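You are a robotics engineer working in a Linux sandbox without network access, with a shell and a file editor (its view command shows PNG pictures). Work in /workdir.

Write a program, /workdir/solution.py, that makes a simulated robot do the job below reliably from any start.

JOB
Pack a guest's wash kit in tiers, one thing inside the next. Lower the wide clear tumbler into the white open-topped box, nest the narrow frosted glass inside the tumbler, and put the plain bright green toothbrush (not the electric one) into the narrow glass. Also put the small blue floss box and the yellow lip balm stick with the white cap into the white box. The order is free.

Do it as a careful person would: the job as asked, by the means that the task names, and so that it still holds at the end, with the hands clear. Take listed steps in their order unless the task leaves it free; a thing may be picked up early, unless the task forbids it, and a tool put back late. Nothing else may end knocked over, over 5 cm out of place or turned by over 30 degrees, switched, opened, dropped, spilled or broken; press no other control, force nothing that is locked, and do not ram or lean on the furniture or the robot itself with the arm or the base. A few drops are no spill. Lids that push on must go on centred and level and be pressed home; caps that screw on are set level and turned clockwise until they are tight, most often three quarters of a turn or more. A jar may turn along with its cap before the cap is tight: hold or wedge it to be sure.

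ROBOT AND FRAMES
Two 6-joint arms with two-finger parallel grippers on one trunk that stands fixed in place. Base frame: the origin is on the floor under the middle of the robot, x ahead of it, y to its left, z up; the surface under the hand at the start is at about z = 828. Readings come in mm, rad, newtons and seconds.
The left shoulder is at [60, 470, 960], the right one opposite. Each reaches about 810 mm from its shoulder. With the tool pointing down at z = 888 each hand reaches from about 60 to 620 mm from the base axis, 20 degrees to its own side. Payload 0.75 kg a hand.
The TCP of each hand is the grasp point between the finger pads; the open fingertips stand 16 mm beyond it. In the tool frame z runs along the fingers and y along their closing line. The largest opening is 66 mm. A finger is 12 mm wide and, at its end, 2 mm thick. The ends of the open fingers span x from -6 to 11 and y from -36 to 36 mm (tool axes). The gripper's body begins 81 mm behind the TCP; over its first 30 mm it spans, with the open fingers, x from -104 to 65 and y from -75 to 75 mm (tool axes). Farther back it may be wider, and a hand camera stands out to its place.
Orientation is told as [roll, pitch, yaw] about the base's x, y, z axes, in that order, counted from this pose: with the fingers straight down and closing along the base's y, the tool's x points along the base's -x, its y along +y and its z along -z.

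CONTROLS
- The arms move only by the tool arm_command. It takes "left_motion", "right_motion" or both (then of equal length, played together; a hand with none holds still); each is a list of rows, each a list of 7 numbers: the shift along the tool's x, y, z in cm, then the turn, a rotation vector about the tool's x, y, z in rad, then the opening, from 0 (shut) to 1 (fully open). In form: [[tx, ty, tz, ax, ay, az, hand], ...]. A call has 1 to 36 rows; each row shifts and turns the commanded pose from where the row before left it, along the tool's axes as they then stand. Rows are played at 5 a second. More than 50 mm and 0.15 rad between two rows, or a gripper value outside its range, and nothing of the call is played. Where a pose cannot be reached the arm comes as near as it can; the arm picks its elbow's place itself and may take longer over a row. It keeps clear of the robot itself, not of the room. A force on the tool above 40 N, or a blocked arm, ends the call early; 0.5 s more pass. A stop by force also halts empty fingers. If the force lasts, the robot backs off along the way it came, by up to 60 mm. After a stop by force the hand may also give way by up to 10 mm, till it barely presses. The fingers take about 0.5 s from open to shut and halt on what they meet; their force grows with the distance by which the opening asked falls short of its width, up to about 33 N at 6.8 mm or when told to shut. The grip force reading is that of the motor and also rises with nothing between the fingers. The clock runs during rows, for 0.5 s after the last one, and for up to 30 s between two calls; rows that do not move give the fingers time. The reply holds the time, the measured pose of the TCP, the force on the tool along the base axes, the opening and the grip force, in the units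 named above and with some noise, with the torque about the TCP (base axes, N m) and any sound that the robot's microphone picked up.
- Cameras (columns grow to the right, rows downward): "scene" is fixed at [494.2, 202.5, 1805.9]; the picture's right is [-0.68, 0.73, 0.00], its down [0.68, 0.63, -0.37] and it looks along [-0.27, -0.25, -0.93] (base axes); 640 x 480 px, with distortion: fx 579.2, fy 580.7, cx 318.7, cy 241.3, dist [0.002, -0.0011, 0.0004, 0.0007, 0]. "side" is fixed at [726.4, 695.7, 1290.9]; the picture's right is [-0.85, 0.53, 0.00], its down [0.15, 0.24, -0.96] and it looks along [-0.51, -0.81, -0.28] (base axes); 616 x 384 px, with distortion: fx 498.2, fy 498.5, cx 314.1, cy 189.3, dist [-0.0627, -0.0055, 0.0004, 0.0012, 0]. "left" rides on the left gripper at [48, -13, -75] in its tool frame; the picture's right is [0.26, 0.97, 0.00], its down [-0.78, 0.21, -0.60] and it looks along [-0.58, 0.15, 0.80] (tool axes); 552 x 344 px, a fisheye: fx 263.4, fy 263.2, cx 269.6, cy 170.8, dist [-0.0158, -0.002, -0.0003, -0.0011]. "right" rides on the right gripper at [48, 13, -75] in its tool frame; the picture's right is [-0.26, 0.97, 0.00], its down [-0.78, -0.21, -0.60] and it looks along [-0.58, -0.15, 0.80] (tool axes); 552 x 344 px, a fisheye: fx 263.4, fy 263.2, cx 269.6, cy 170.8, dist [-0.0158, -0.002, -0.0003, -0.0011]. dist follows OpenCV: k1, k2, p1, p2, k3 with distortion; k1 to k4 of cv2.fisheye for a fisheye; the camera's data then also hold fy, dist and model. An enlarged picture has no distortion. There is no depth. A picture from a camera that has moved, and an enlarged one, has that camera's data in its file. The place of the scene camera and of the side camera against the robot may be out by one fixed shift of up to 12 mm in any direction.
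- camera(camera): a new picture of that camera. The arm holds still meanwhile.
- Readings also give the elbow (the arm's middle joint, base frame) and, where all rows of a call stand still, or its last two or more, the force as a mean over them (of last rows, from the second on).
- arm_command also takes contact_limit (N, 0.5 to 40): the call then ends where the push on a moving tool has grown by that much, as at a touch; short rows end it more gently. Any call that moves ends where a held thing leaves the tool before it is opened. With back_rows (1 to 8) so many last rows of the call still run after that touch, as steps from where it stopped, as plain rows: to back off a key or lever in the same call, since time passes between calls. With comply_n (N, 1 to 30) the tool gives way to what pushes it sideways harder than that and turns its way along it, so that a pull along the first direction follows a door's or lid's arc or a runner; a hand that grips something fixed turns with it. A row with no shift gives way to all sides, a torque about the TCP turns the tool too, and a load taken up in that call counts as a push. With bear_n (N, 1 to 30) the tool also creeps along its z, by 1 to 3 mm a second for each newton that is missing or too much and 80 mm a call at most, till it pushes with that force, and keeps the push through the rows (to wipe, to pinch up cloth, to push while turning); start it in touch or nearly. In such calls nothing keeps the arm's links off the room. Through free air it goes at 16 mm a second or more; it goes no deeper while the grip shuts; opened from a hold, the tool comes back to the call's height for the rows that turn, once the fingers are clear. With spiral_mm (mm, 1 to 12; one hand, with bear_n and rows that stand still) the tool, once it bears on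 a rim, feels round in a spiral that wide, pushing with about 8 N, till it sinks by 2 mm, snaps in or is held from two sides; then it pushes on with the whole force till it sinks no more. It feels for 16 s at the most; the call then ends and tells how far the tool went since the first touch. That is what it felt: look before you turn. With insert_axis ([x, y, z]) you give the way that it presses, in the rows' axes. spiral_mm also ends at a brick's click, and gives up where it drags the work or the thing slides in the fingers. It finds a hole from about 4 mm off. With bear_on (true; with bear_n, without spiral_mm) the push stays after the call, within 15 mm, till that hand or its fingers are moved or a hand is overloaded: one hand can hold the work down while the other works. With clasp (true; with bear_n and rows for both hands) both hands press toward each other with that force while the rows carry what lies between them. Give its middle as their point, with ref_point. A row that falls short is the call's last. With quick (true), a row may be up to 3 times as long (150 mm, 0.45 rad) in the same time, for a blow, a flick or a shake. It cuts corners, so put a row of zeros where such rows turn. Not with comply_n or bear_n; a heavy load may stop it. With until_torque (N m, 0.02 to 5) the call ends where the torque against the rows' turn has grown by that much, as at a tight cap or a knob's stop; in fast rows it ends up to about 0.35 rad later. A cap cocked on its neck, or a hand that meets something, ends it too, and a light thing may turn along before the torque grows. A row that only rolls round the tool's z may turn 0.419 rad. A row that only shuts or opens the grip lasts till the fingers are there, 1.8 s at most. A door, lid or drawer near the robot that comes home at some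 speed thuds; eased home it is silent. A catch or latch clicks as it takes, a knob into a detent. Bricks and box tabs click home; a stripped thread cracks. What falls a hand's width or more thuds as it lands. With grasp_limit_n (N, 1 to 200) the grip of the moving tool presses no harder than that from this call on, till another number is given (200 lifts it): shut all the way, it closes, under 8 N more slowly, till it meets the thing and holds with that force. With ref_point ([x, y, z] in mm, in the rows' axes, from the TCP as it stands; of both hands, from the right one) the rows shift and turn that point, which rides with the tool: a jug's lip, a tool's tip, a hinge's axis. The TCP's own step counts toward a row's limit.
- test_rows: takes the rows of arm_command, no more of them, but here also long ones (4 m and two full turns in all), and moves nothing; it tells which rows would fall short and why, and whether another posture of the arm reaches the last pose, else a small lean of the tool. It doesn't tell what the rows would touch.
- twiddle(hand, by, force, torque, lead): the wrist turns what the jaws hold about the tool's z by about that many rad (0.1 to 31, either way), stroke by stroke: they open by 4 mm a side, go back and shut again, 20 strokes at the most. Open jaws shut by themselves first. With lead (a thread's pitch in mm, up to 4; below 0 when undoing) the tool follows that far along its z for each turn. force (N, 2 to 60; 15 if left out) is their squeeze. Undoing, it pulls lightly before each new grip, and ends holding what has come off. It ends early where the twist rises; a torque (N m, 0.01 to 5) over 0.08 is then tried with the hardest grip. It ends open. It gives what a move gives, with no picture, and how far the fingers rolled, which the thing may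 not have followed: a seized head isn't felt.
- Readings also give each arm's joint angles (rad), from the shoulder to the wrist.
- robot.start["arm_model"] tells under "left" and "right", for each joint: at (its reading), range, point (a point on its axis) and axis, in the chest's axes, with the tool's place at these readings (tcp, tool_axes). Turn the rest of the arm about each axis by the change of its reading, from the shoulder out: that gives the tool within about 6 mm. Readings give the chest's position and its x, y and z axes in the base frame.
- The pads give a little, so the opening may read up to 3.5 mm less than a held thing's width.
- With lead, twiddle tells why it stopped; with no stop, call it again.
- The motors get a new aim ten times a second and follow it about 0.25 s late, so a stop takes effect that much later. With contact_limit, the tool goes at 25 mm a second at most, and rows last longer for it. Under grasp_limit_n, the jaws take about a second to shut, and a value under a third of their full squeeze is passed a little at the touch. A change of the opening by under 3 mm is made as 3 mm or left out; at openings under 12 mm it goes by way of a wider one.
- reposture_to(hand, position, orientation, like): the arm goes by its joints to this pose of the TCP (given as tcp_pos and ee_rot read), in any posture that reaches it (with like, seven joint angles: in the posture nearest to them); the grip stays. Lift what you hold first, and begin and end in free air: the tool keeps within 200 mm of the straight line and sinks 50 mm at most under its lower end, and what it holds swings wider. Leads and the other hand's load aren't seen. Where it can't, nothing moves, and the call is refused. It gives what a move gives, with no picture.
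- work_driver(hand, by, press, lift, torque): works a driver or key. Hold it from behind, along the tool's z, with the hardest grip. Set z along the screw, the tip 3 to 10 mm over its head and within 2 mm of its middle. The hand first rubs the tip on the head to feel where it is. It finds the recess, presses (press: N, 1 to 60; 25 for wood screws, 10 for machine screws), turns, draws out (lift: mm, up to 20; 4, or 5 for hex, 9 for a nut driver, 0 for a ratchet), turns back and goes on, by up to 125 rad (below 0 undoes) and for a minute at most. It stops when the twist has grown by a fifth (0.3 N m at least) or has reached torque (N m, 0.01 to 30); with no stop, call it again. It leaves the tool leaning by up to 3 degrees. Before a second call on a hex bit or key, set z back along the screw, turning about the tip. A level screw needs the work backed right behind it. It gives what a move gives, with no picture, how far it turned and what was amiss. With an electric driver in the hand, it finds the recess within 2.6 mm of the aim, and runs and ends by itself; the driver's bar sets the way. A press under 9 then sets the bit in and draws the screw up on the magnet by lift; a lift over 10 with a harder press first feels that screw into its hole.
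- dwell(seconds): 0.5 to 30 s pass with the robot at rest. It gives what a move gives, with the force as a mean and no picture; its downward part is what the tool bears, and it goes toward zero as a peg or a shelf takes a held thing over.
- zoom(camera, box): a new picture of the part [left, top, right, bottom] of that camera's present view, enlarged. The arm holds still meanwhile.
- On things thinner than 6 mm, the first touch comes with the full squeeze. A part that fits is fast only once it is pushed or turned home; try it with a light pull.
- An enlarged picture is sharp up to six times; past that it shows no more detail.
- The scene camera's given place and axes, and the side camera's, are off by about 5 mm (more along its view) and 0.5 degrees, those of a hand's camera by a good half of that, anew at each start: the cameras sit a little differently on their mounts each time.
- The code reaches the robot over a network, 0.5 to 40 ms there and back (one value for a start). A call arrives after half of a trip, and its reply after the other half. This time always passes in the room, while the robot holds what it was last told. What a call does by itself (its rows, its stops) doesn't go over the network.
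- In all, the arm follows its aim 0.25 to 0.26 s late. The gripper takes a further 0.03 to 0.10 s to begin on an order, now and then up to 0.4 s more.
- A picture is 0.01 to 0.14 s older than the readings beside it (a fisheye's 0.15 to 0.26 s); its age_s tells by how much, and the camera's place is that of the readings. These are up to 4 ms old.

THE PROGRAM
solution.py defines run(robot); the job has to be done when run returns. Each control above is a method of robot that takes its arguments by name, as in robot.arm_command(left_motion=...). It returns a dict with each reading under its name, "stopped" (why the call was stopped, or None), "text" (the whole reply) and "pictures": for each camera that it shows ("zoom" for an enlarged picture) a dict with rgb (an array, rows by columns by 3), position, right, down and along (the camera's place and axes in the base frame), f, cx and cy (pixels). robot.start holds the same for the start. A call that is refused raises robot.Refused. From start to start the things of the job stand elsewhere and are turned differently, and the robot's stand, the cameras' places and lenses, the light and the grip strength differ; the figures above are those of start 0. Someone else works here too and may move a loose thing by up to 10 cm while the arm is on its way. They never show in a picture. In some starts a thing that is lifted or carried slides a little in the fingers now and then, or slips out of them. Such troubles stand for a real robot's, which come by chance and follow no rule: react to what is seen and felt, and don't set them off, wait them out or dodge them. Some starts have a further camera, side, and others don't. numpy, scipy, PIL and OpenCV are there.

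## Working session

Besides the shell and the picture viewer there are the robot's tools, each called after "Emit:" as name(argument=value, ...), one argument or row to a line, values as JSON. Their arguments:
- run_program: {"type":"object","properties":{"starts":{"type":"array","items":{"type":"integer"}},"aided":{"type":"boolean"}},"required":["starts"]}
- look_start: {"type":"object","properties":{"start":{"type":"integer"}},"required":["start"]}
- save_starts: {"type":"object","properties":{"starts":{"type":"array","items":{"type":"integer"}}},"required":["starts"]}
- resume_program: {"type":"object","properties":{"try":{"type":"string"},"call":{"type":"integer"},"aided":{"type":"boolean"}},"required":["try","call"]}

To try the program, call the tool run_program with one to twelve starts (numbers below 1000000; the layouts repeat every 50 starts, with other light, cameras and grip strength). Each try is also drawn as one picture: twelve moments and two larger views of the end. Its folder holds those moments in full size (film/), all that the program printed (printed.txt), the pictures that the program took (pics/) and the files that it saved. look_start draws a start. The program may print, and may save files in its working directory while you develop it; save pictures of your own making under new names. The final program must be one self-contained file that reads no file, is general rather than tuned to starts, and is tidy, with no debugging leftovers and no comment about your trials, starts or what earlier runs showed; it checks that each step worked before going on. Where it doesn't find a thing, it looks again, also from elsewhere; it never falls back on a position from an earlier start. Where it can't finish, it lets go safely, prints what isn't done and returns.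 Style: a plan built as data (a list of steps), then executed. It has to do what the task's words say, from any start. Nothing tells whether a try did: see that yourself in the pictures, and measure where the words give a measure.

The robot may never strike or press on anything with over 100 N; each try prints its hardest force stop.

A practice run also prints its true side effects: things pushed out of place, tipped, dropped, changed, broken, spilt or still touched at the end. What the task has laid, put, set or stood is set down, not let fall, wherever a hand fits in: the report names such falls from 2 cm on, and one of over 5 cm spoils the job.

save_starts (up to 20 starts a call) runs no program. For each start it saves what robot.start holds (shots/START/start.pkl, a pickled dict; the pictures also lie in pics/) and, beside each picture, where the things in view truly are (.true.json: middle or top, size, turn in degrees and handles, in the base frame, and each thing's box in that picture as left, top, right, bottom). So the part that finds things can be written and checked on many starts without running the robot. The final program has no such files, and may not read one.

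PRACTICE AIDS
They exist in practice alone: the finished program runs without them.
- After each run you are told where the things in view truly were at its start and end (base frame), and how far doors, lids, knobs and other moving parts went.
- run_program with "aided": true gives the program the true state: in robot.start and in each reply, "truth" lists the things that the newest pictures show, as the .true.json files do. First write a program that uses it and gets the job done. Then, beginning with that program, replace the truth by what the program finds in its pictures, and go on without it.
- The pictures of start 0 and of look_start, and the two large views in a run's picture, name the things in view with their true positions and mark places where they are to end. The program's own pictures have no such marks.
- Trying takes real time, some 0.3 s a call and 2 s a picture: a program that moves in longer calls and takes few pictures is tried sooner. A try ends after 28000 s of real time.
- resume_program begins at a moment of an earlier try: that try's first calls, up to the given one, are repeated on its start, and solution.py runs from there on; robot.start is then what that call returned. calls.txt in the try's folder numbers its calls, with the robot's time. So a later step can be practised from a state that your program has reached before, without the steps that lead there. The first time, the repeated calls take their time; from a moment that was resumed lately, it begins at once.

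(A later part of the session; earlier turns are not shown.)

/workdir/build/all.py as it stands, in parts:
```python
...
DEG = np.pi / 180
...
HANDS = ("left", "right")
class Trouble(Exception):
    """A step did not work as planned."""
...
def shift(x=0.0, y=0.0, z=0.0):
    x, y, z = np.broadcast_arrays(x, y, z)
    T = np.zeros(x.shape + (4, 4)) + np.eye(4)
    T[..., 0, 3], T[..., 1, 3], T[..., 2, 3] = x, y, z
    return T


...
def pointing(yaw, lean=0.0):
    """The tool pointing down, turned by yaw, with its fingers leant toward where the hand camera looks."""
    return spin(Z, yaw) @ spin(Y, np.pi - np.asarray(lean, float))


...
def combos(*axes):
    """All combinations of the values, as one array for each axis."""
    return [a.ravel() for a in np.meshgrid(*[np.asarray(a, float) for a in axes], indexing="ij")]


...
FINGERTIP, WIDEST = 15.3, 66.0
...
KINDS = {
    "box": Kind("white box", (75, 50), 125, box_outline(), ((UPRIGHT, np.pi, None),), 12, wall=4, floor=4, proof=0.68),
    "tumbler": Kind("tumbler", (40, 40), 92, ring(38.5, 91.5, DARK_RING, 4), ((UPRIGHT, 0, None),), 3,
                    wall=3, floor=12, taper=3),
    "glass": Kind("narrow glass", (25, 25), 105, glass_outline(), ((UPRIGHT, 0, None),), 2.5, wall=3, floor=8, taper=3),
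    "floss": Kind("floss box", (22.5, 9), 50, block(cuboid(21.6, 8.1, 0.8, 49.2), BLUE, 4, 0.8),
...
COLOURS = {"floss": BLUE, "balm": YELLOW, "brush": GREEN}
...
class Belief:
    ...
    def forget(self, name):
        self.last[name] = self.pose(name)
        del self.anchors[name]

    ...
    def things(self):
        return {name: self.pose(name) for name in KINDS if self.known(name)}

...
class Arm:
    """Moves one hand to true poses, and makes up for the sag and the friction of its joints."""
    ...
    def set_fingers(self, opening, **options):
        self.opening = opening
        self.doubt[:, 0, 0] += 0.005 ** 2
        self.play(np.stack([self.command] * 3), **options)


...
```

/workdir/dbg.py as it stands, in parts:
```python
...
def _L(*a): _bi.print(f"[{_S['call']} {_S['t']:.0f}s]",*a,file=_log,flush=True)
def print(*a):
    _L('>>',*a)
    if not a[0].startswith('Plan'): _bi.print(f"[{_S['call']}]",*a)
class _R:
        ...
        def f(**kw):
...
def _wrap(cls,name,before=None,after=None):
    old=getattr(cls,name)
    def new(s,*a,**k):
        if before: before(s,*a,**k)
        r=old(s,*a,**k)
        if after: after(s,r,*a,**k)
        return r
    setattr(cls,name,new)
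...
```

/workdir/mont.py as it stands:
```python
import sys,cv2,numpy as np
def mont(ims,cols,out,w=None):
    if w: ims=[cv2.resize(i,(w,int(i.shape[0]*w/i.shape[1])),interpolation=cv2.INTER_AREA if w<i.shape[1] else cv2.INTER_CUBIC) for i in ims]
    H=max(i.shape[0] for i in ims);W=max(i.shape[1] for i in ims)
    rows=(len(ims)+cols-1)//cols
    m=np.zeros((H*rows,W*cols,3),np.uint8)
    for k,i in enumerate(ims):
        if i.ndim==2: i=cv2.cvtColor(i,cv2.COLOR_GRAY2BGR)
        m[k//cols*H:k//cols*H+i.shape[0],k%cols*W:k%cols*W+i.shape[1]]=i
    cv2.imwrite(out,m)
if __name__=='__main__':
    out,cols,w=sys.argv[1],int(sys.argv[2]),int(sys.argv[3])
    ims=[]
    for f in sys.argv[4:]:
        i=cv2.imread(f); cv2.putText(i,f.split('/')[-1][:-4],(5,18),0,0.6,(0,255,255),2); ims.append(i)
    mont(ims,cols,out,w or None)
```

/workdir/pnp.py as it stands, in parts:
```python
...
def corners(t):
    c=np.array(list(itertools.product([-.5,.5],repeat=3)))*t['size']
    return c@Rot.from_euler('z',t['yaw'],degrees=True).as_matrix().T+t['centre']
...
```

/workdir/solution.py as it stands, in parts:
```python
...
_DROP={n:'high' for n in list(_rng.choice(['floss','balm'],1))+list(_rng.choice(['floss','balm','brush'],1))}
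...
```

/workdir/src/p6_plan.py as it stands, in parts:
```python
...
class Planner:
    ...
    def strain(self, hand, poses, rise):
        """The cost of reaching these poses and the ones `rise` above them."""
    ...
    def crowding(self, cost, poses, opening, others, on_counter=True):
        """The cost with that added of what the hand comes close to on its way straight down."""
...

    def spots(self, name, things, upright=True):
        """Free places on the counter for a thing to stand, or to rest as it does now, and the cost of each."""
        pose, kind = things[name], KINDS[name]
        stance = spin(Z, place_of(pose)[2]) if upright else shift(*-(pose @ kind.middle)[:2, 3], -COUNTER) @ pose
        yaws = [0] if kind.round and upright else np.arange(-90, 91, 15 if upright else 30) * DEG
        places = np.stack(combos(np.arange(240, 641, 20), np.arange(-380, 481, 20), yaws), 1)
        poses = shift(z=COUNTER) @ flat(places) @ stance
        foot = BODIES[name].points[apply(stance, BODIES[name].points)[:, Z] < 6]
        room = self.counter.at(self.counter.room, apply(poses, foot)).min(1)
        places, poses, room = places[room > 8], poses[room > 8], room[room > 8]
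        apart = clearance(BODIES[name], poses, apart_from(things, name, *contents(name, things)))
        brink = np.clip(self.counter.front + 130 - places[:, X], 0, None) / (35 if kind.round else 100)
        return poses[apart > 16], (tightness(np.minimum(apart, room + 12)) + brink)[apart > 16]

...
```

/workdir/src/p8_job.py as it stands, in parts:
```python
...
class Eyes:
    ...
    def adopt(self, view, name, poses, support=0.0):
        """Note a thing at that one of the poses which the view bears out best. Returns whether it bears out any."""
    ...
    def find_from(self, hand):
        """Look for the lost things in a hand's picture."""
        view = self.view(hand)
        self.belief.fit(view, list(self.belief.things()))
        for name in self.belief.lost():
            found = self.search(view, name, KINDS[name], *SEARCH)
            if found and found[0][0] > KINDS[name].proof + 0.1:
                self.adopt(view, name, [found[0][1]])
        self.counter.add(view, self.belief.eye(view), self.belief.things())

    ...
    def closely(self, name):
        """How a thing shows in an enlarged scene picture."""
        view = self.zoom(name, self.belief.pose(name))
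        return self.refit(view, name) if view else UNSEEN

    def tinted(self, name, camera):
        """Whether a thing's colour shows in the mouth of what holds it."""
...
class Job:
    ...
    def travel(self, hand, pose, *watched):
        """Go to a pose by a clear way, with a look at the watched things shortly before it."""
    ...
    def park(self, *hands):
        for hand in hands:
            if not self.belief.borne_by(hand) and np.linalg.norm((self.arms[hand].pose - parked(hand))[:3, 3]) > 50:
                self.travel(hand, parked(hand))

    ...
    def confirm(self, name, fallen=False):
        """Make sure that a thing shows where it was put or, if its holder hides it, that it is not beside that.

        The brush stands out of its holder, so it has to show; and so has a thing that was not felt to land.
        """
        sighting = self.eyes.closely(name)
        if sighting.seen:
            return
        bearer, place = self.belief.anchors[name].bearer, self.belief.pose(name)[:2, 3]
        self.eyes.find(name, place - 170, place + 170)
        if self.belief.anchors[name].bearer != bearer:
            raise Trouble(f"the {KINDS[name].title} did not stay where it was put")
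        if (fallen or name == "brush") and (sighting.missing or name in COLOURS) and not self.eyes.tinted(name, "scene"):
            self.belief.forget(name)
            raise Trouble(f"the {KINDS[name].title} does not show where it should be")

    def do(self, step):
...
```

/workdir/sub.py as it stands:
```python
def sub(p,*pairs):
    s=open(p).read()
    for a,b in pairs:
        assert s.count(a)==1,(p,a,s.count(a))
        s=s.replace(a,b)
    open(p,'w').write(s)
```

View /workdir/v/g1.png

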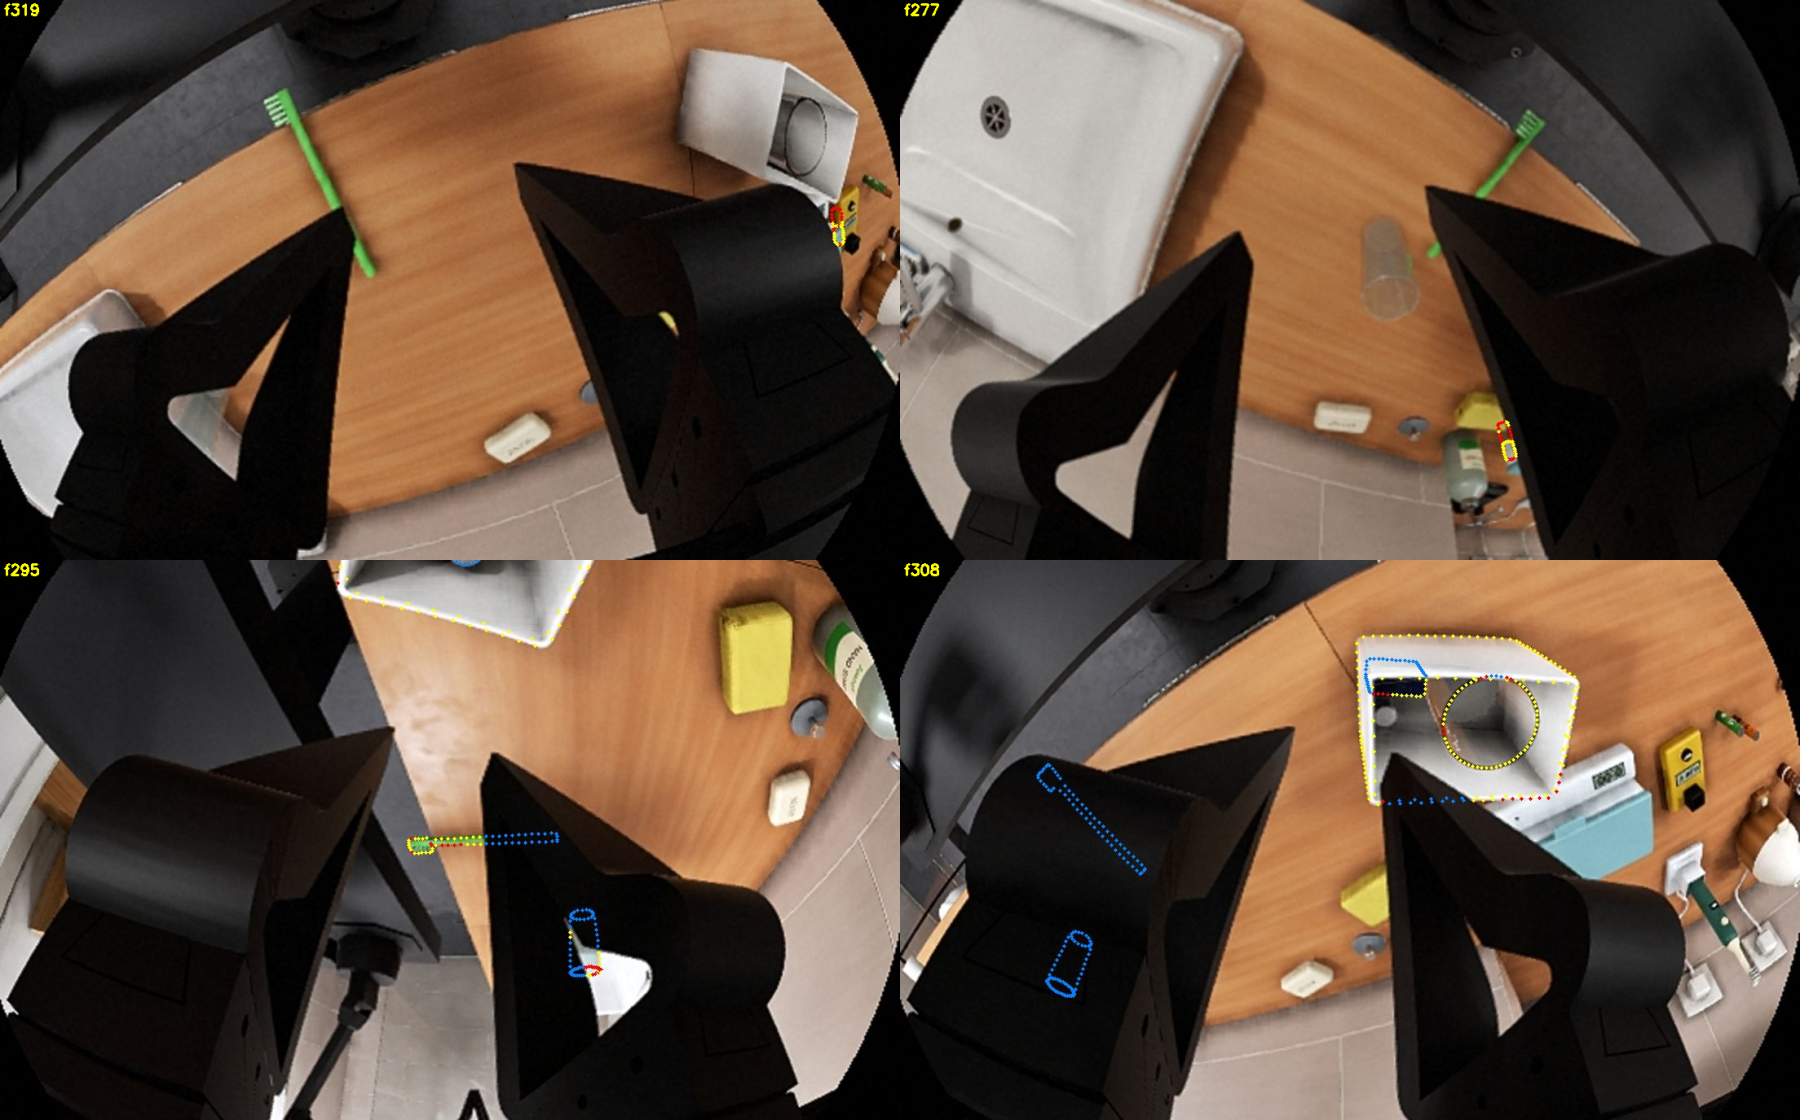

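```bash
cd /workdir && cat sub.py && python3 - <<'EOF'
from sub import sub
sub('src/p8_job.py',
("""            if found and found[0][0] > KINDS[name].proof + 0.1:
                self.adopt(view, name, [found[0][1]])
""","""            likely = found and found[0][0] > KINDS[name].proof + 0.1
            if likely and self.adopt(view, name, [found[0][1]]) and self.closely(name).missing:
                self.belief.forget(name)
"""),
("""        if (fallen or name == "brush") and (sighting.missing or name in COLOURS) and not self.eyes.tinted(name, "scene"):
            self.belief.forget(name)
            raise Trouble(f"the {KINDS[name].title} does not show where it should be")
""","""        if (fallen or name == "brush") and (sighting.missing or name in COLOURS) and not self.shows_inside(name):
            self.belief.forget(name)
            raise Trouble(f"the {KINDS[name].title} does not show where it should be")

    def shows_inside(self, name):
        \"\"\"Whether a thing's colour shows in its holder, to the scene camera or to a hand's from over the box.\"\"\"
        shows = self.eyes.tinted(name, "scene")
        for hand, pose in self.planner.peeps(self.belief.pose("box")) if self.belief.anchors[name].bearer == "box" else ():
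            if not shows:
                self.travel(hand, pose)
                shows = self.eyes.tinted(name, hand)
                self.park(hand)
        return shows
"""))
sub('src/p6_plan.py',
("""    def spots(self, name, things, upright=True):
""","""    def peeps(self, box):
        \"\"\"Each as (hand, pose), ways for a hand's camera to look down into the box from over one of its corners.\"\"\"
        yaw, lean = combos(np.arange(0, 360, 15) * DEG, np.arange(-30, 21, 10) * DEG)
        for x, y in ((60, 35), (-60, -35), (-60, 35), (60, -35)):
            poses = {hand: box @ shift(x, y, 320) @ pointing(yaw, lean) @ shift(*-self.belief.mount[hand][:3, 3]) for hand in HANDS}
            costs = np.array([self.strain(hand, poses[hand], 0) + 4 * lean for hand in HANDS])
            side, best = np.unravel_index(costs.argmin(), costs.shape)
            if np.isfinite(costs[side, best]):
                yield HANDS[side], poses[HANDS[side]][best]

    def spots(self, name, things, upright=True):
"""))
EOF
cat > inj.py <<'EOF'
# practice only: drop things on purpose to exercise the recovery
_J={}; _DROP={'balm':1}
_wrap(Job,'place',lambda s,st:_J.update(job=s,step=st))
_wrap(Eyes,'tinted',None,lambda s,r,n,c:_L('>> tinted',n,c,r))
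_pass=Arm.pass_through
def _pass2(s,path,pace,touching):
    job=_J.get('job'); name=job and job.held and job.held.hand==s.hand and job.held.name
    if name in _DROP and touching and _J['step'].name==name and _J['step'].holder:
        _DROP.pop(name); _L('>> INJECT',name,s.belief.pose(name)[:3,3])
        s.set_fingers(min(WIDEST,s.width+9)); s.set_fingers(0); raise Trouble('dropped')
    return _pass(s,path,pace,touching)
Arm.pass_through=_pass2
EOF
python3 build.py dbg.py inj.py; python3 summ.py 017; python3 summ.py 018
```

```text
def sub(p,*pairs):
    s=open(p).read()
    for a,b in pairs:
        assert s.count(a)==1,(p,a,s.count(a))
        s=s.replace(a,b)
    open(p,'w').write(s)
017_start6 boxr50 tuml0 flol10 boxl30 tuml0 flol0 balr50 ball10 glar30 glal30 boxl40 brur70 521 773s] END real 2643 cpu 81 Fstops 0
     [521 773s] >> The wash kit is packed.
017_start17 tuml10 tuml0 flol10 boxl40 tuml0 tuml0 flol0 balr20 ball10 glar40 glal20 boxl30 brul70 33 793s] END real 2830 cpu 159 Fstops 0
     [36 96s] >> Trouble: the tumbler is not where it was
     [156 274s] >> Trouble: the left arm : the held thing left the tool; the commanded pose is now the measured one
     [533 793s] >> The wash kit is packed.
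017_start27 tuml0 boxl50 tuml0 flol0 balr30 ball20 glar30 glal20 boxl50 brur70 460 662s] END real 2276 cpu 76 Fstops 0
     [460 662s] >> The wash kit is packed.
017_start28 boxl50 tuml0 flol0 balr30 ball20 glar40 glal20 boxl40 brul60 13 614s] END real 2285 cpu 157 Fstops 0
     [413 614s] >> The wash kit is packed.
017_start31 boxr40 glar20 boxr30 tuml20 tumr10 flol50 flor0 balr10 glar20 boxr40 brur70 69 651s] END real 2614 cpu 112 Fstops 0
     [469 651s] >> The wash kit is packed.
017_start33 balr0 boxr40 tuml30 tumr0 flol30 flor0 balr10 glar0 boxr40 brur60 59 629s] END real 2506 cpu 130 Fstops 0
     [459 629s] >> The wash kit is packed.
017_start34 boxr40 tuml20 flol0 balr20 ball10 boxl40 glar30 brur60 388 541s] END real 1948 cpu 73 Fstops 0
     [388 541s] >> The wash kit is packed.
017_start35 boxr40 tumr20 tuml30 tumr0 flor0 balr10 glar20 boxr40 brur70 87 549s] END real 2138 cpu 140 Fstops 0
     [77 141s] >> Trouble: the tumbler is not where it was
     [387 549s] >> The wash kit is packed.
017_start36 boxl40 tuml10 flol0 balr30 ball20 glar40 glal20 boxl30 brur70 418 602s] END real 2090 cpu 75 Fstops 0
     [418 602s] >> The wash kit is packed.
017_start37 tuml10 flol30 boxl40 tuml10 flol20 flol0 balr40 ball20 glar30 glal30 boxl10 brur60 503 808s] END real 2890 cpu 93 Fstops 0
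     [503 808s] >> The wash kit is packed.
017_start38 boxl40 tuml0 flol30 flol0 balr40 ball10 glar40 glal20 boxl40 brul70 453 649s] END real 2224 cpu 81 Fstops 0
     [453 649s] >> The wash kit is packed.
017_start39 boxr30 tuml10 tumr20 flol40 flor0 balr10 glar30 boxr30 brur70 416 617s] END real 2069 cpu 66 Fstops 0
     [416 617s] >> The wash kit is packed.
018_start50 flol20 boxl30 tuml20 flol20 flol0 ball40 ball10 glar50 glal30 brul70 32 697s] END real 2592 cpu 182 Fstops 0
     [71 144s] >> Trouble: the white box is not where it was
     [432 697s] >> The wash kit is packed.
018_start51 tuml0 flol20 boxl30 tuml0 flol0 balr30 ball20 glar40 glal30 boxl20 brur70 76 680s] END real 2595 cpu 116 Fstops 0
     [476 680s] >> The wash kit is packed.
018_start52 glar30 boxr30 tuml30 tumr10 flol30 flor0 balr10 glar30 boxr0 boxr30 brur70 87 678s] END real 2829 cpu 162 Fstops 0
     [487 678s] >> The wash kit is packed.
018_start53 tuml0 boxl30 tuml0 flol0 balr30 ball20 glar30 glal20 boxl30 brur70 57 667s] END real 2462 cpu 113 Fstops 0
     [180 281s] >> Trouble: the left arm : the held thing left the tool; the commanded pose is now the measured one
     [457 667s] >> The wash kit is packed.
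018_start54 boxr40 tumr20 flor0 balr0 glar20 boxr40 brur70 354 473s] END real 1653 cpu 56 Fstops 0
     [354 473s] >> The wash kit is packed.
018_start55 glar30 boxr50 tumr0 flol20 flor0 balr10 glar30 boxr50 brur70 95 614s] END real 2559 cpu 174 Fstops 0
     [47 117s] >> Trouble: the right arm : the held thing left the tool; the commanded pose is now the measured one
     [395 614s] >> The wash kit is packed.
018_start56 boxr50 tuml0 boxl30 tuml0 flol0 balr50 ball10 glar30 glal30 boxl40 brur70 brur70 524 763s] END real 2664 cpu 97 Fstops 0
     [462 670s] >> Trouble: the toothbrush is not where it was
     [524 763s] >> The wash kit is packed.
018_start57 tuml0 boxl40 tuml0 flol0 balr40 ball20 glar60 glal20 boxl40 brul70 472 691s] END real 2366 cpu 81 Fstops 0
     [472 691s] >> The wash kit is packed.
018_start58 glar40 boxr50 tumr10 flol30 flor0 balr10 glar40 boxr40 brur70 20 567s] END real 2188 cpu 111 Fstops 0
     [420 567s] >> The wash kit is packed.
018_start59 tuml0 boxl30 tuml0 flol0 balr30 ball20 glar30 glal20 boxl10 brul50 456 635s] END real 2290 cpu 90 Fstops 0
     [456 635s] >> The wash kit is packed.
018_start60 glar0 boxr40 boxl40 tuml0 flol0 balr40 ball10 glar30 glal20 boxl40 brul70 80 723s] END real 2782 cpu 188 Fstops 0
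     [67 143s] >> Trouble: the white box is not where it was
     [480 723s] >> The wash kit is packed.
018_start61 tuml20 tuml0 flol0 boxl50 tuml0 flol0 balr40 ball20 glar40 glal30 boxl50 brul70 69 738s] END real 2656 cpu 184 Fstops 0
     [37 103s] >> Trouble: the tumbler is not where it was
     [469 738s] >> The wash kit is packed.
```

Emit:
run_program(
  starts=[79,82,84],
  aided=true,
)

```text
start 79: the program ran to its end; ended at 850 s after 537 calls; force stops 0; side effects: none; picture: runs/024_start79/film.png
truly, at the start (base frame, mm): rinsing cup middle [404.0, 38.0, 874.0], turned -168.0 degrees; brush box middle [589.0, -18.0, 890.0], turned -74.0 degrees; toothbrush glass middle [430.0, -123.0, 881.0], turned 177.0 degrees; toothbrush middle [334.0, -70.0, 833.0], turned -90.0 degrees; floss box middle [325.0, 150.0, 853.0], turned -105.0 degrees; lip balm middle [380.0, -160.0, 856.0], turned -90.0 degrees; lip balm cap middle [380.0, -160.0, 881.0], turned -90.0 degrees; cleaning sponge middle [600.0, 190.0, 843.0]
truly, at the end (base frame, mm): rinsing cup middle [576.0, -17.0, 878.0], turned -155.0 degrees; brush box middle [572.0, 7.0, 890.0], turned -91.0 degrees; toothbrush glass middle [576.0, -18.0, 897.0], turned -99.0 degrees; toothbrush middle [564.0, -26.0, 944.0], turned 149.0 degrees; floss box middle [600.0, 51.0, 857.0], turned 90.0 degrees; lip balm middle [579.0, 63.0, 860.0], turned 91.0 degrees; ultraviolet box start button middle [563.0, 340.0, 861.0], slid to -0.0 (shut 0.0, open 3.0); ultraviolet box lid middle [634.0, 420.0, 885.0], turned to -0.0 degrees (shut 0.0, open 100.0); ultraviolet box middle [616.0, 420.0, 853.0], turned -90.0 degrees
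truly, parts that move: ultraviolet box start button slides from 0 (shut) to 3 (open) mm: -0 at the start, -0 to -0 on the way, -0 at the end; ultraviolet box lid turns from 0 (shut) to 100 (open) degrees: -0 at the start, -0 to -0 on the way, -0 at the end; soap dispenser pump slides from 0 (shut) to 14 (open) mm: -0 at the start, -0 to -0 on the way, -0 at the end; battery tester test button slides from 0 (shut) to 3 (open) mm: -0 at the start, -0 to -0 on the way, -0 at the end; battery charger power switch turns from 0 (shut) to 12 (open) degrees: -0 at the start, -0 to -0 on the way, -0 at the end
[268] Trouble: dropped
[293] Trouble: the lip balm does not show where it should be
[312] Trouble: not found: lip balm
[431] Trouble: the left arm stopped in row 14 (left hand): the held thing left the tool; the commanded pose is now the measured one
[537] Not done: put the lip balm into the white box

start 82: the program ran to its end; ended at 718 s after 479 calls; force stops 0; side effects: none; picture: runs/024_start82/film.png
truly, at the start (base frame, mm): rinsing cup middle [447.0, 153.0, 874.0], turned -156.0 degrees; brush box middle [441.0, -24.0, 890.0], turned 4.0 degrees; toothbrush glass middle [474.0, -345.0, 881.0], turned -127.0 degrees; toothbrush middle [334.0, -120.0, 833.0], turned -90.0 degrees; floss box middle [343.0, 110.0, 853.0], turned 164.0 degrees; lip balm middle [380.0, -210.0, 856.0], turned -90.0 degrees; lip balm cap middle [380.0, -210.0, 881.0], turned -90.0 degrees; cleaning sponge middle [600.0, 140.0, 843.0]; soap dispenser pump middle [688.0, 170.0, 988.0], slid to -0.0 (shut 0.0, open 14.0)
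truly, at the end (base frame, mm): rinsing cup middle [464.0, -21.0, 878.0], turned -53.0 degrees; brush box middle [440.0, -22.0, 890.0], turned 4.0 degrees; toothbrush glass middle [467.0, -24.0, 897.0], turned 43.0 degrees; toothbrush middle [465.0, -39.0, 943.0], turned -161.0 degrees; floss box middle [399.0, -45.0, 857.0], turned -177.0 degrees; lip balm middle [403.0, -26.0, 861.0], turned -149.0 degrees; battery tester test button middle [596.0, 566.0, 851.0], slid to -0.0 (shut 0.0, open 3.0); ultraviolet box start button middle [563.0, 290.0, 861.0], slid to -0.0 (shut 0.0, open 3.0); rechargeable battery middle [580.0, 650.0, 853.0], turned -80.0 degrees; ultraviolet box lid middle [634.0, 370.0, 885.0], turned to -0.0 degrees (shut 0.0, open 100.0); ultraviolet box middle [616.0, 370.0, 853.0], turned -90.0 degrees
truly, parts that move: soap dispenser pump slides from 0 (shut) to 14 (open) mm: -0 at the start, -0 to -0 on the way, -0 at the end; battery tester test button slides from 0 (shut) to 3 (open) mm: -0 at the start, -0 to -0 on the way, -0 at the end; ultraviolet box start button slides from 0 (shut) to 3 (open) mm: -0 at the start, -0 to -0 on the way, -0 at the end; ultraviolet box lid turns from 0 (shut) to 100 (open) degrees: -0 at the start, -0 to -0 on the way, -0 at the end; basin tap lever turns from 0 (shut) to 26 (open) degrees: -0 at the start, -0 to -0 on the way, -0 at the end; top vanity drawer slides from 0 (shut) to 350 (open) mm: 0 at the start, 0 to 0 on the way, 0 at the end; middle vanity drawer slides from 0 (shut) to 350 (open) mm: 0 at the start, 0 to 0 on the way, 0 at the end
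[301] Trouble: dropped
[479] The wash kit is packed.

start 84: the program ran to its end; ended at 562 s after 386 calls; force stops 0; side effects: none; picture: runs/024_start84/film.png
truly, at the start (base frame, mm): rinsing cup middle [286.0, 23.0, 874.0], turned 135.0 degrees; brush box middle [450.0, -6.0, 890.0], turned -141.0 degrees; toothbrush glass middle [496.0, -201.0, 881.0], turned -46.0 degrees; toothbrush middle [284.0, -120.0, 833.0], turned -90.0 degrees; floss box middle [281.0, 182.0, 853.0], turned 123.0 degrees; lip balm middle [330.0, -210.0, 856.0], turned -90.0 degrees; lip balm cap middle [330.0, -210.0, 881.0], turned -90.0 degrees; soap dispenser pump middle [638.0, 170.0, 988.0], slid to -0.0 (shut 0.0, open 14.0); cleaning sponge middle [550.0, 140.0, 843.0]; ultraviolet box start button middle [513.0, 290.0, 861.0], slid to -0.0 (shut 0.0, open 3.0)
truly, at the end (base frame, mm): rinsing cup middle [428.0, -23.0, 878.0], turned 40.0 degrees; brush box middle [450.0, -10.0, 890.0], turned -141.0 degrees; toothbrush glass middle [426.0, -24.0, 897.0], turned -81.0 degrees; toothbrush middle [427.0, -19.0, 946.0], turned 96.0 degrees; floss box middle [495.0, -1.0, 857.0], turned 45.0 degrees; lip balm middle [470.0, 22.0, 841.0], turned 173.0 degrees; battery tester test button middle [546.0, 566.0, 851.0], slid to -0.0 (shut 0.0, open 3.0); ultraviolet box lid middle [584.0, 370.0, 885.0], turned to -0.0 degrees (shut 0.0, open 100.0); ultraviolet box start button middle [513.0, 290.0, 861.0], slid to -0.0 (shut 0.0, open 3.0); rechargeable battery middle [530.0, 650.0, 853.0], turned -80.0 degrees; ultraviolet box middle [566.0, 370.0, 853.0], turned -90.0 degrees; battery tester middle [580.0, 570.0, 848.0], turned -84.0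 degrees; rechargeable battery middle [550.0, 685.0, 853.0], turned -80.0 degrees; basin tap lever middle [675.0, -675.0, 1027.0], turned to -0.0 degrees (shut 0.0, open 26.0)
truly, parts that move: soap dispenser pump slides from 0 (shut) to 14 (open) mm: -0 at the start, -0 to -0 on the way, -0 at the end; ultraviolet box start button slides from 0 (shut) to 3 (open) mm: -0 at the start, -0 to -0 on the way, -0 at the end; battery tester test button slides from 0 (shut) to 3 (open) mm: -0 at the start, -0 to -0 on the way, -0 at the end; ultraviolet box lid turns from 0 (shut) to 100 (open) degrees: -0 at the start, -0 to -0 on the way, -0 at the end; basin tap lever turns from 0 (shut) to 26 (open) degrees: -0 at the start, -0 to -0 on the way, -0 at the end; battery charger power switch turns from 0 (shut) to 12 (open) degrees: -0 at the start, -0 to -0 on the way, -0 at the end; top vanity drawer slides from 0 (shut) to 350 (open) mm: 0 at the start, 0 to 0 on the way, 0 at the end; middle vanity drawer slides from 0 (shut) to 350 (open) mm: 0 at the start, 0 to 0 on the way, 0 at the end
[232] Trouble: dropped
[386] The wash kit is packed.
```

```bash
cd /workdir && for s in 79 82 84; do grep '>>' runs/024_start$s/log.txt | grep -v Plan; done; ls runs/024_start79/pics | grep png | awk '$0>="268" && $0<="296"' | tr '\n' ' '; awk -F'[][ ]' '$2>=420 && $2<=445' runs/024_start79/log.txt
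```

```text
[266 411s] >> INJECT balm [480.  260.5 968.8]
[268 414s] >> Trouble: dropped
[273 417s] >> tinted balm left False
[277 423s] >> tinted balm scene False
[280 431s] >> tinted balm left False
[284 446s] >> tinted balm left False
[287 459s] >> tinted balm left False
[291 473s] >> tinted balm left False
[293 481s] >> Trouble: the lip balm does not show where it should be
[312 530s] >> Trouble: not found: lip balm
[431 708s] >> Trouble: the left arm stopped in row 14 (left hand): the held thing left the tool; the commanded pose is now the measured one
[537 844s] >> Not done: put the lip balm into the white box
[299 445s] >> INJECT balm [377.9 248.3 968.1]
[301 449s] >> Trouble: dropped
[307 452s] >> tinted balm left False
[312 461s] >> tinted balm scene False
[315 471s] >> tinted balm left False
[319 487s] >> tinted balm left False
[323 503s] >> tinted balm left True
[417 631s] >> tinted glass right False
[469 706s] >> tinted brush right True
[479 716s] >> tinted brush scene True
[479 716s] >> The wash kit is packed.
[230 346s] >> INJECT balm [368.9 106.6 969.2]
[232 350s] >> Trouble: dropped
[238 353s] >> tinted balm left True
[322 463s] >> tinted glass right False
[386 560s] >> The wash kit is packed.
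268_left.png 270_left.png 271_zoom.png 273_left.png 274_zoom.png 280_left.png 283_scene.png 286_left.png 287_zoom.png 289_scene.png 290_left.png 291_zoom.png 293_left.png 294_zoom.png [421 697s]   settle [0.7 0.2 0.6] 0.2
[422 697s]   fit l box:0.4/0.86 tum:0.9/0.63 gla:1.0/0.40? jump 0.3 
[423 697s]   fit s box:0.6/1.00 jump 0.0 
[425 700s]   lower [-0.4 -0.2  1.2] F [3.3, -0.9, 5.2]
[426 701s]   settle [-0.8 -0.4 -0.3] 0.1
[427 702s]   fingers 0 -> 3.3
[429 703s]   fit l box:0.3/0.64 gla:0.3/0.25? jump 1.6  held [440.2 223.  893.2] tilt 2.4 true [441.0, 225.0, 893.0] 2
[430 703s]   fit s box:0.7/1.00 jump 0.8  held [440.5 223.8 893.2] tilt 2.5 true [441.0, 225.0, 894.0] 2
[430 703s] PLACE put the white box back
[431 708s] STOP stopped in row 14 (left hand): the held thing left the tool; the commanded pose is now the measured one [440.2, 129.8, 968.4] w 0.0
[431 708s] >> Trouble: the left arm stopped in row 14 (left hand): the held thing left the tool; the commanded pose is now the measured one
[432 710s]   fingers 15 -> 15.2
[437 720s]   fit s box:1.0/1.00 jump 0.8 
[438 720s]   fit s bal:1.0/0.48? jump 0.0 
[438 720s] >> Plan: put the white box back; put the toothbrush into the narrow glass
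[438 720s] PICK box left lean 40 cost 9.3 from [476.2 151.5 828. ] to [567.6   1.9 828. ]
[440 724s]   fingers 25 -> 25.2
[442 729s]   fit l box:0.2/1.00? jump 0.0 
[443 729s]   fit s box:0.9/0.99 jump 0.0 
[445 731s]   fit l box:0.4/0.94 tum:0.5/0.41? gla:1.0/0.34? flo:0.3/1.00 jump 0.5 
```

```bash
cd /workdir && sed -n 272,294p runs/024_start79/calls.txt | tr '\n' ';'; python3 - <<'EOF'
import glob
print([f.split('/')[-1] for f in sorted(glob.glob('runs/024_start79/pics/2[6-9]*.png'))+sorted(glob.glob('runs/024_start79/pics/3[0-1]*.png'))])
EOF
```

```text
272 418.0 s zoom;273 418.5 s camera;274 422.6 s arm_command;275 422.6 s camera;276 422.7 s zoom;277 423.2 s camera;278 427.2 s arm_command;279 431.1 s arm_command;280 431.2 s camera;281 435.1 s arm_command;282 439.0 s arm_command;283 445.6 s arm_command;284 445.6 s camera;285 452.2 s arm_command;286 458.7 s arm_command;287 458.7 s camera;288 465.3 s arm_command;289 469.2 s arm_command;290 473.1 s arm_command;291 473.1 s camera;292 477.1 s arm_command;293 481.0 s arm_command;294 481.0 s camera;['261_right.png', '265_scene.png', '268_left.png', '270_left.png', '271_zoom.png', '273_left.png', '274_zoom.png', '280_left.png', '283_scene.png', '286_left.png', '287_zoom.png', '289_scene.png', '290_left.png', '291_zoom.png', '293_left.png', '294_zoom.png', '301_left.png', '302_zoom.png', '303_left.png', '305_scene.png', '306_zoom.png', '307_scene.png', '310_left.png', '315_left.png', '318_left.png']
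```

```bash
cd /workdir && ls runs/024_start79/pics/3[0-3]*.png | tr '\n' ' '; P=runs/024_start79/pics; python3 mont.py v/g2.png 3 640 $P/303_left.png $P/306_zoom.png $P/310_left.png $P/315_left.png $P/318_left.png $(ls $P/32*_left.png | head -1)
```

```text
runs/024_start79/pics/301_left.png runs/024_start79/pics/302_zoom.png runs/024_start79/pics/303_left.png runs/024_start79/pics/305_scene.png runs/024_start79/pics/306_zoom.png runs/024_start79/pics/307_scene.png runs/024_start79/pics/310_left.png runs/024_start79/pics/315_left.png runs/024_start79/pics/318_left.png runs/024_start79/pics/323_left.png runs/024_start79/pics/326_scene.png runs/024_start79/pics/328_left.png runs/024_start79/pics/330_left.png runs/024_start79/pics/332_left.png runs/024_start79/pics/334_left.png runs/024_start79/pics/338_right.png 
```

View /workdir/v/g2.png

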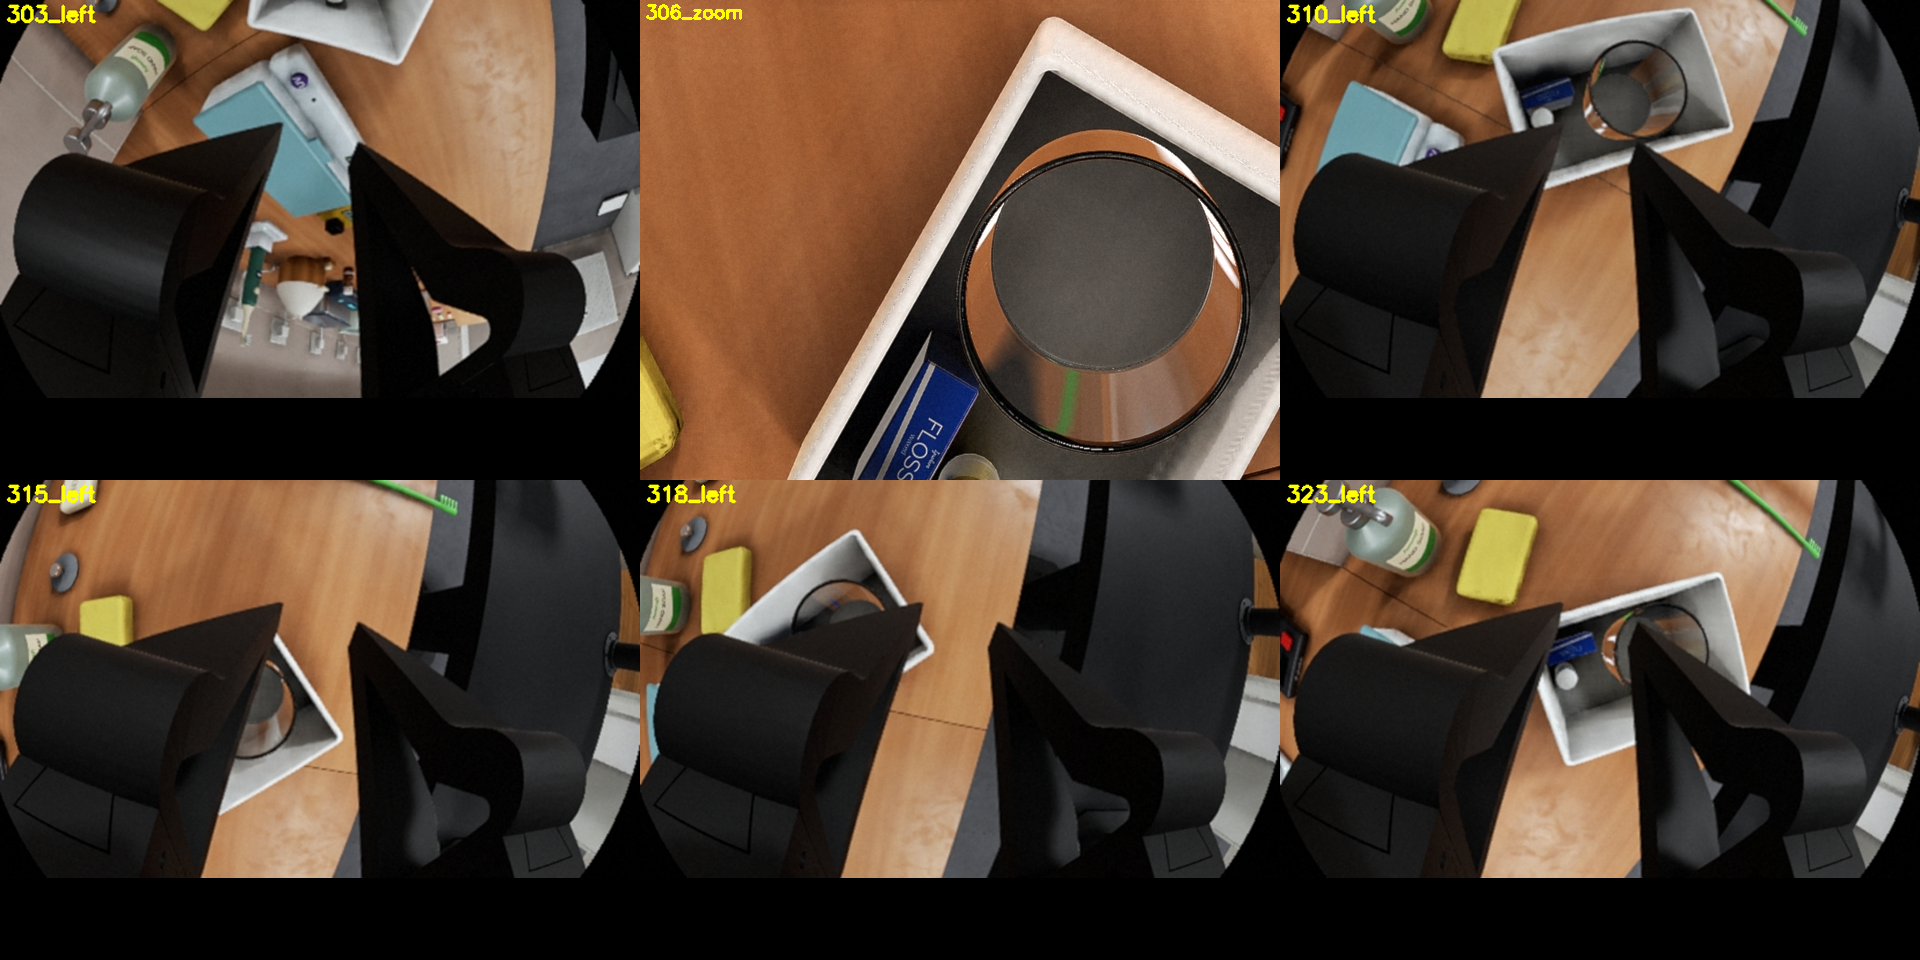

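```bash
cd /workdir && python3 - <<'EOF'
from sub import sub
sub('src/p8_job.py',
("""        for hand, pose in self.planner.peeps(self.belief.pose("box")) if self.belief.anchors[name].bearer == "box" else ():
            if not shows:
                self.travel(hand, pose)
""","""        for hand, pose in self.planner.peeps(self.belief.things()) if self.belief.anchors[name].bearer == "box" else ():
            if not shows:
                self.arms[hand].set_fingers(WIDEST)
                self.travel(hand, pose)
"""))
s=open('src/p6_plan.py').read()
a=s.index('    def peeps(');b=s.index('    def spots(')
s=s[:a]+'''    def peeps(self, things):
        """Ways for a hand's camera to look into the box from over one of its corners, each as (hand, pose)."""
        yaw, lean = combos(np.arange(0, 360, 15) * DEG, [-20 * DEG, -12 * DEG])
        for x, y in ((55, 60), (-55, -60), (-55, 60), (55, -60)):
            eye = things["box"] @ shift(x, y, 270) @ pointing(yaw, lean)
            poses = {hand: eye @ shift(*-self.belief.mount[hand][:3, 3]) for hand in HANDS}
            costs = np.array([self.crowding(self.strain(hand, poses[hand], 0), poses[hand], WIDEST, things.items()) for hand in HANDS])
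            side, best = np.unravel_index(costs.argmin(), costs.shape)
            if np.isfinite(costs[side, best]):
                yield HANDS[side], poses[HANDS[side]][best]

'''+s[b:]
open('src/p6_plan.py','w').write(s)
EOF
python3 build.py dbg.py inj.py
```

```text
(no output)
```

Emit:
run_program(
  starts=[79,82,85],
  aided=true,
)

```text
start 79: the program ran to its end; ended at 351 s after 191 calls; force stops 0; side effects: brush box was pushed out of place; rinse cup was dropped, not set down; picture: runs/025_start79/film.png
truly, at the start (base frame, mm): rinsing cup middle [404.0, 38.0, 874.0], turned -168.0 degrees; brush box middle [589.0, -18.0, 890.0], turned -74.0 degrees; toothbrush glass middle [430.0, -123.0, 881.0], turned 177.0 degrees; toothbrush middle [334.0, -70.0, 833.0], turned -90.0 degrees; floss box middle [325.0, 150.0, 853.0], turned -105.0 degrees; lip balm middle [380.0, -160.0, 856.0], turned -90.0 degrees; lip balm cap middle [380.0, -160.0, 881.0], turned -90.0 degrees; cleaning sponge middle [600.0, 190.0, 843.0]
truly, at the end (base frame, mm): rinsing cup middle [415.0, 128.0, 874.0], turned -168.0 degrees; brush box middle [479.0, 258.0, 890.0], turned -119.0 degrees; toothbrush glass middle [430.0, -123.0, 881.0], turned 177.0 degrees; toothbrush middle [334.0, -70.0, 833.0], turned -90.0 degrees; floss box middle [325.0, 150.0, 853.0], turned -105.0 degrees; lip balm middle [380.0, -160.0, 856.0], turned -90.0 degrees; ultraviolet box start button middle [563.0, 340.0, 861.0], slid to -0.0 (shut 0.0, open 3.0); lip balm cap middle [380.0, -160.0, 881.0], turned -90.0 degrees; ultraviolet box lid middle [634.0, 420.0, 885.0], turned to -0.0 degrees (shut 0.0, open 100.0); ultraviolet box middle [616.0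, 420.0, 853.0], turned -90.0 degrees
truly, parts that move: ultraviolet box start button slides from 0 (shut) to 3 (open) mm: -0 at the start, -0 to -0 on the way, -0 at the end; ultraviolet box lid turns from 0 (shut) to 100 (open) degrees: -0 at the start, -0 to -0 on the way, -0 at the end; soap dispenser pump slides from 0 (shut) to 14 (open) mm: -0 at the start, -0 to -0 on the way, -0 at the end; battery tester test button slides from 0 (shut) to 3 (open) mm: -0 at the start, -0 to -0 on the way, -0 at the end
[121] Trouble: the left arm stopped in row 13 (left hand): the held thing left the tool; the commanded pose is now the measured one
[145] Trouble: not found: white box
[165] Trouble: not found: white box
[167] Trouble: not found: white box
[169] Trouble: not found: white box
[171] Trouble: not found: white box
[173] Trouble: not found: white box
[175] Trouble: not found: white box
[177] Trouble: not found: white box
[179] Trouble: not found: white box
[181] Trouble: not found: white box
[183] Trouble: not found: white box
[185] Trouble: not found: white box
[187] Trouble: not found: white box
[189] Trouble: not found: white box
[191] Trouble: not found: white box
[191] Not done: put the tumbler into the white box; put the floss box into the white box; put the lip balm into the white box; put the narrow glass into the tumbler; put the toothbrush into the narrow glass; put the white box back

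start 82: the program ran to its end; ended at 674 s after 454 calls; force stops 0; side effects: none; picture: runs/025_start82/film.png
truly, at the start (base frame, mm): rinsing cup middle [447.0, 153.0, 874.0], turned -156.0 degrees; brush box middle [441.0, -24.0, 890.0], turned 4.0 degrees; toothbrush glass middle [474.0, -345.0, 881.0], turned -127.0 degrees; toothbrush middle [334.0, -120.0, 833.0], turned -90.0 degrees; floss box middle [343.0, 110.0, 853.0], turned 164.0 degrees; lip balm middle [380.0, -210.0, 856.0], turned -90.0 degrees; lip balm cap middle [380.0, -210.0, 881.0], turned -90.0 degrees; cleaning sponge middle [600.0, 140.0, 843.0]; soap dispenser pump middle [688.0, 170.0, 988.0], slid to -0.0 (shut 0.0, open 14.0)
truly, at the end (base frame, mm): rinsing cup middle [463.0, -25.0, 878.0], turned -54.0 degrees; brush box middle [440.0, -24.0, 890.0], turned 3.0 degrees; toothbrush glass middle [464.0, -27.0, 897.0], turned 41.0 degrees; toothbrush middle [459.0, -26.0, 946.0], turned 101.0 degrees; floss box middle [397.0, -50.0, 857.0], turned -178.0 degrees; lip balm middle [383.0, -27.0, 860.0], turned -147.0 degrees; battery tester test button middle [596.0, 566.0, 851.0], slid to -0.0 (shut 0.0, open 3.0); ultraviolet box start button middle [563.0, 290.0, 861.0], slid to -0.0 (shut 0.0, open 3.0); rechargeable battery middle [580.0, 650.0, 853.0], turned -80.0 degrees; ultraviolet box lid middle [634.0, 370.0, 885.0], turned to -0.0 degrees (shut 0.0, open 100.0); ultraviolet box middle [616.0, 370.0, 853.0], turned -90.0 degrees
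truly, parts that move: soap dispenser pump slides from 0 (shut) to 14 (open) mm: -0 at the start, -0 to -0 on the way, -0 at the end; battery tester test button slides from 0 (shut) to 3 (open) mm: -0 at the start, -0 to -0 on the way, -0 at the end; ultraviolet box start button slides from 0 (shut) to 3 (open) mm: -0 at the start, -0 to -0 on the way, -0 at the end; ultraviolet box lid turns from 0 (shut) to 100 (open) degrees: -0 at the start, -0 to -0 on the way, -0 at the end; basin tap lever turns from 0 (shut) to 26 (open) degrees: -0 at the start, -0 to -0 on the way, -0 at the end; top vanity drawer slides from 0 (shut) to 350 (open) mm: 0 at the start, 0 to 0 on the way, 0 at the end; middle vanity drawer slides from 0 (shut) to 350 (open) mm: 0 at the start, 0 to 0 on the way, 0 at the end
[285] Trouble: dropped
[454] The wash kit is packed.

start 85: the program ran to its end; ended at 509 s after 366 calls; force stops 0; side effects: none; picture: runs/025_start85/film.png
truly, at the start (base frame, mm): rinsing cup middle [317.0, 70.0, 874.0], turned -124.0 degrees; brush box middle [606.0, -17.0, 890.0], turned 90.0 degrees; toothbrush glass middle [574.0, -219.0, 881.0], turned 152.0 degrees; toothbrush middle [334.0, -120.0, 833.0], turned -90.0 degrees; floss box middle [297.0, -72.0, 853.0], turned 13.0 degrees; lip balm middle [380.0, -210.0, 856.0], turned -90.0 degrees; lip balm cap middle [380.0, -210.0, 881.0], turned -90.0 degrees; cleaning sponge middle [600.0, 140.0, 843.0]; soap dispenser pump middle [688.0, 170.0, 988.0], slid to -0.0 (shut 0.0, open 14.0); ultraviolet box start button middle [563.0, 290.0, 861.0], slid to -0.0 (shut 0.0, open 3.0)
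truly, at the end (base frame, mm): rinsing cup middle [586.0, -67.0, 878.0], turned -125.0 degrees; brush box middle [585.0, -95.0, 890.0], turned 89.0 degrees; toothbrush glass middle [587.0, -68.0, 897.0], turned -177.0 degrees; toothbrush middle [583.0, -64.0, 946.0], turned 102.0 degrees; floss box middle [605.0, -139.0, 857.0], turned 89.0 degrees; lip balm middle [582.0, -144.0, 860.0], turned -164.0 degrees; battery tester test button middle [596.0, 566.0, 851.0], slid to -0.0 (shut 0.0, open 3.0); ultraviolet box start button middle [563.0, 290.0, 861.0], slid to -0.0 (shut 0.0, open 3.0); ultraviolet box lid middle [634.0, 370.0, 885.0], turned to -0.0 degrees (shut 0.0, open 100.0); rechargeable battery middle [580.0, 650.0, 853.0], turned -80.0 degrees; ultraviolet box middle [616.0, 370.0, 853.0], turned -90.0 degrees
truly, parts that move: soap dispenser pump slides from 0 (shut) to 14 (open) mm: -0 at the start, -0 to -0 on the way, -0 at the end; ultraviolet box start button slides from 0 (shut) to 3 (open) mm: -0 at the start, -0 to -0 on the way, -0 at the end; ultraviolet box lid turns from 0 (shut) to 100 (open) degrees: -0 at the start, -0 to -0 on the way, -0 at the end; battery tester test button slides from 0 (shut) to 3 (open) mm: -0 at the start, -0 to -0 on the way, -0 at the end; middle vanity drawer slides from 0 (shut) to 350 (open) mm: 0 at the start, 0 to 0 on the way, 0 at the end; top vanity drawer slides from 0 (shut) to 350 (open) mm: 0 at the start, 0 to 0 on the way, 0 at the end
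[40] Trouble: the white box is not where it was
[215] Trouble: dropped
[366] The wash kit is packed.
```

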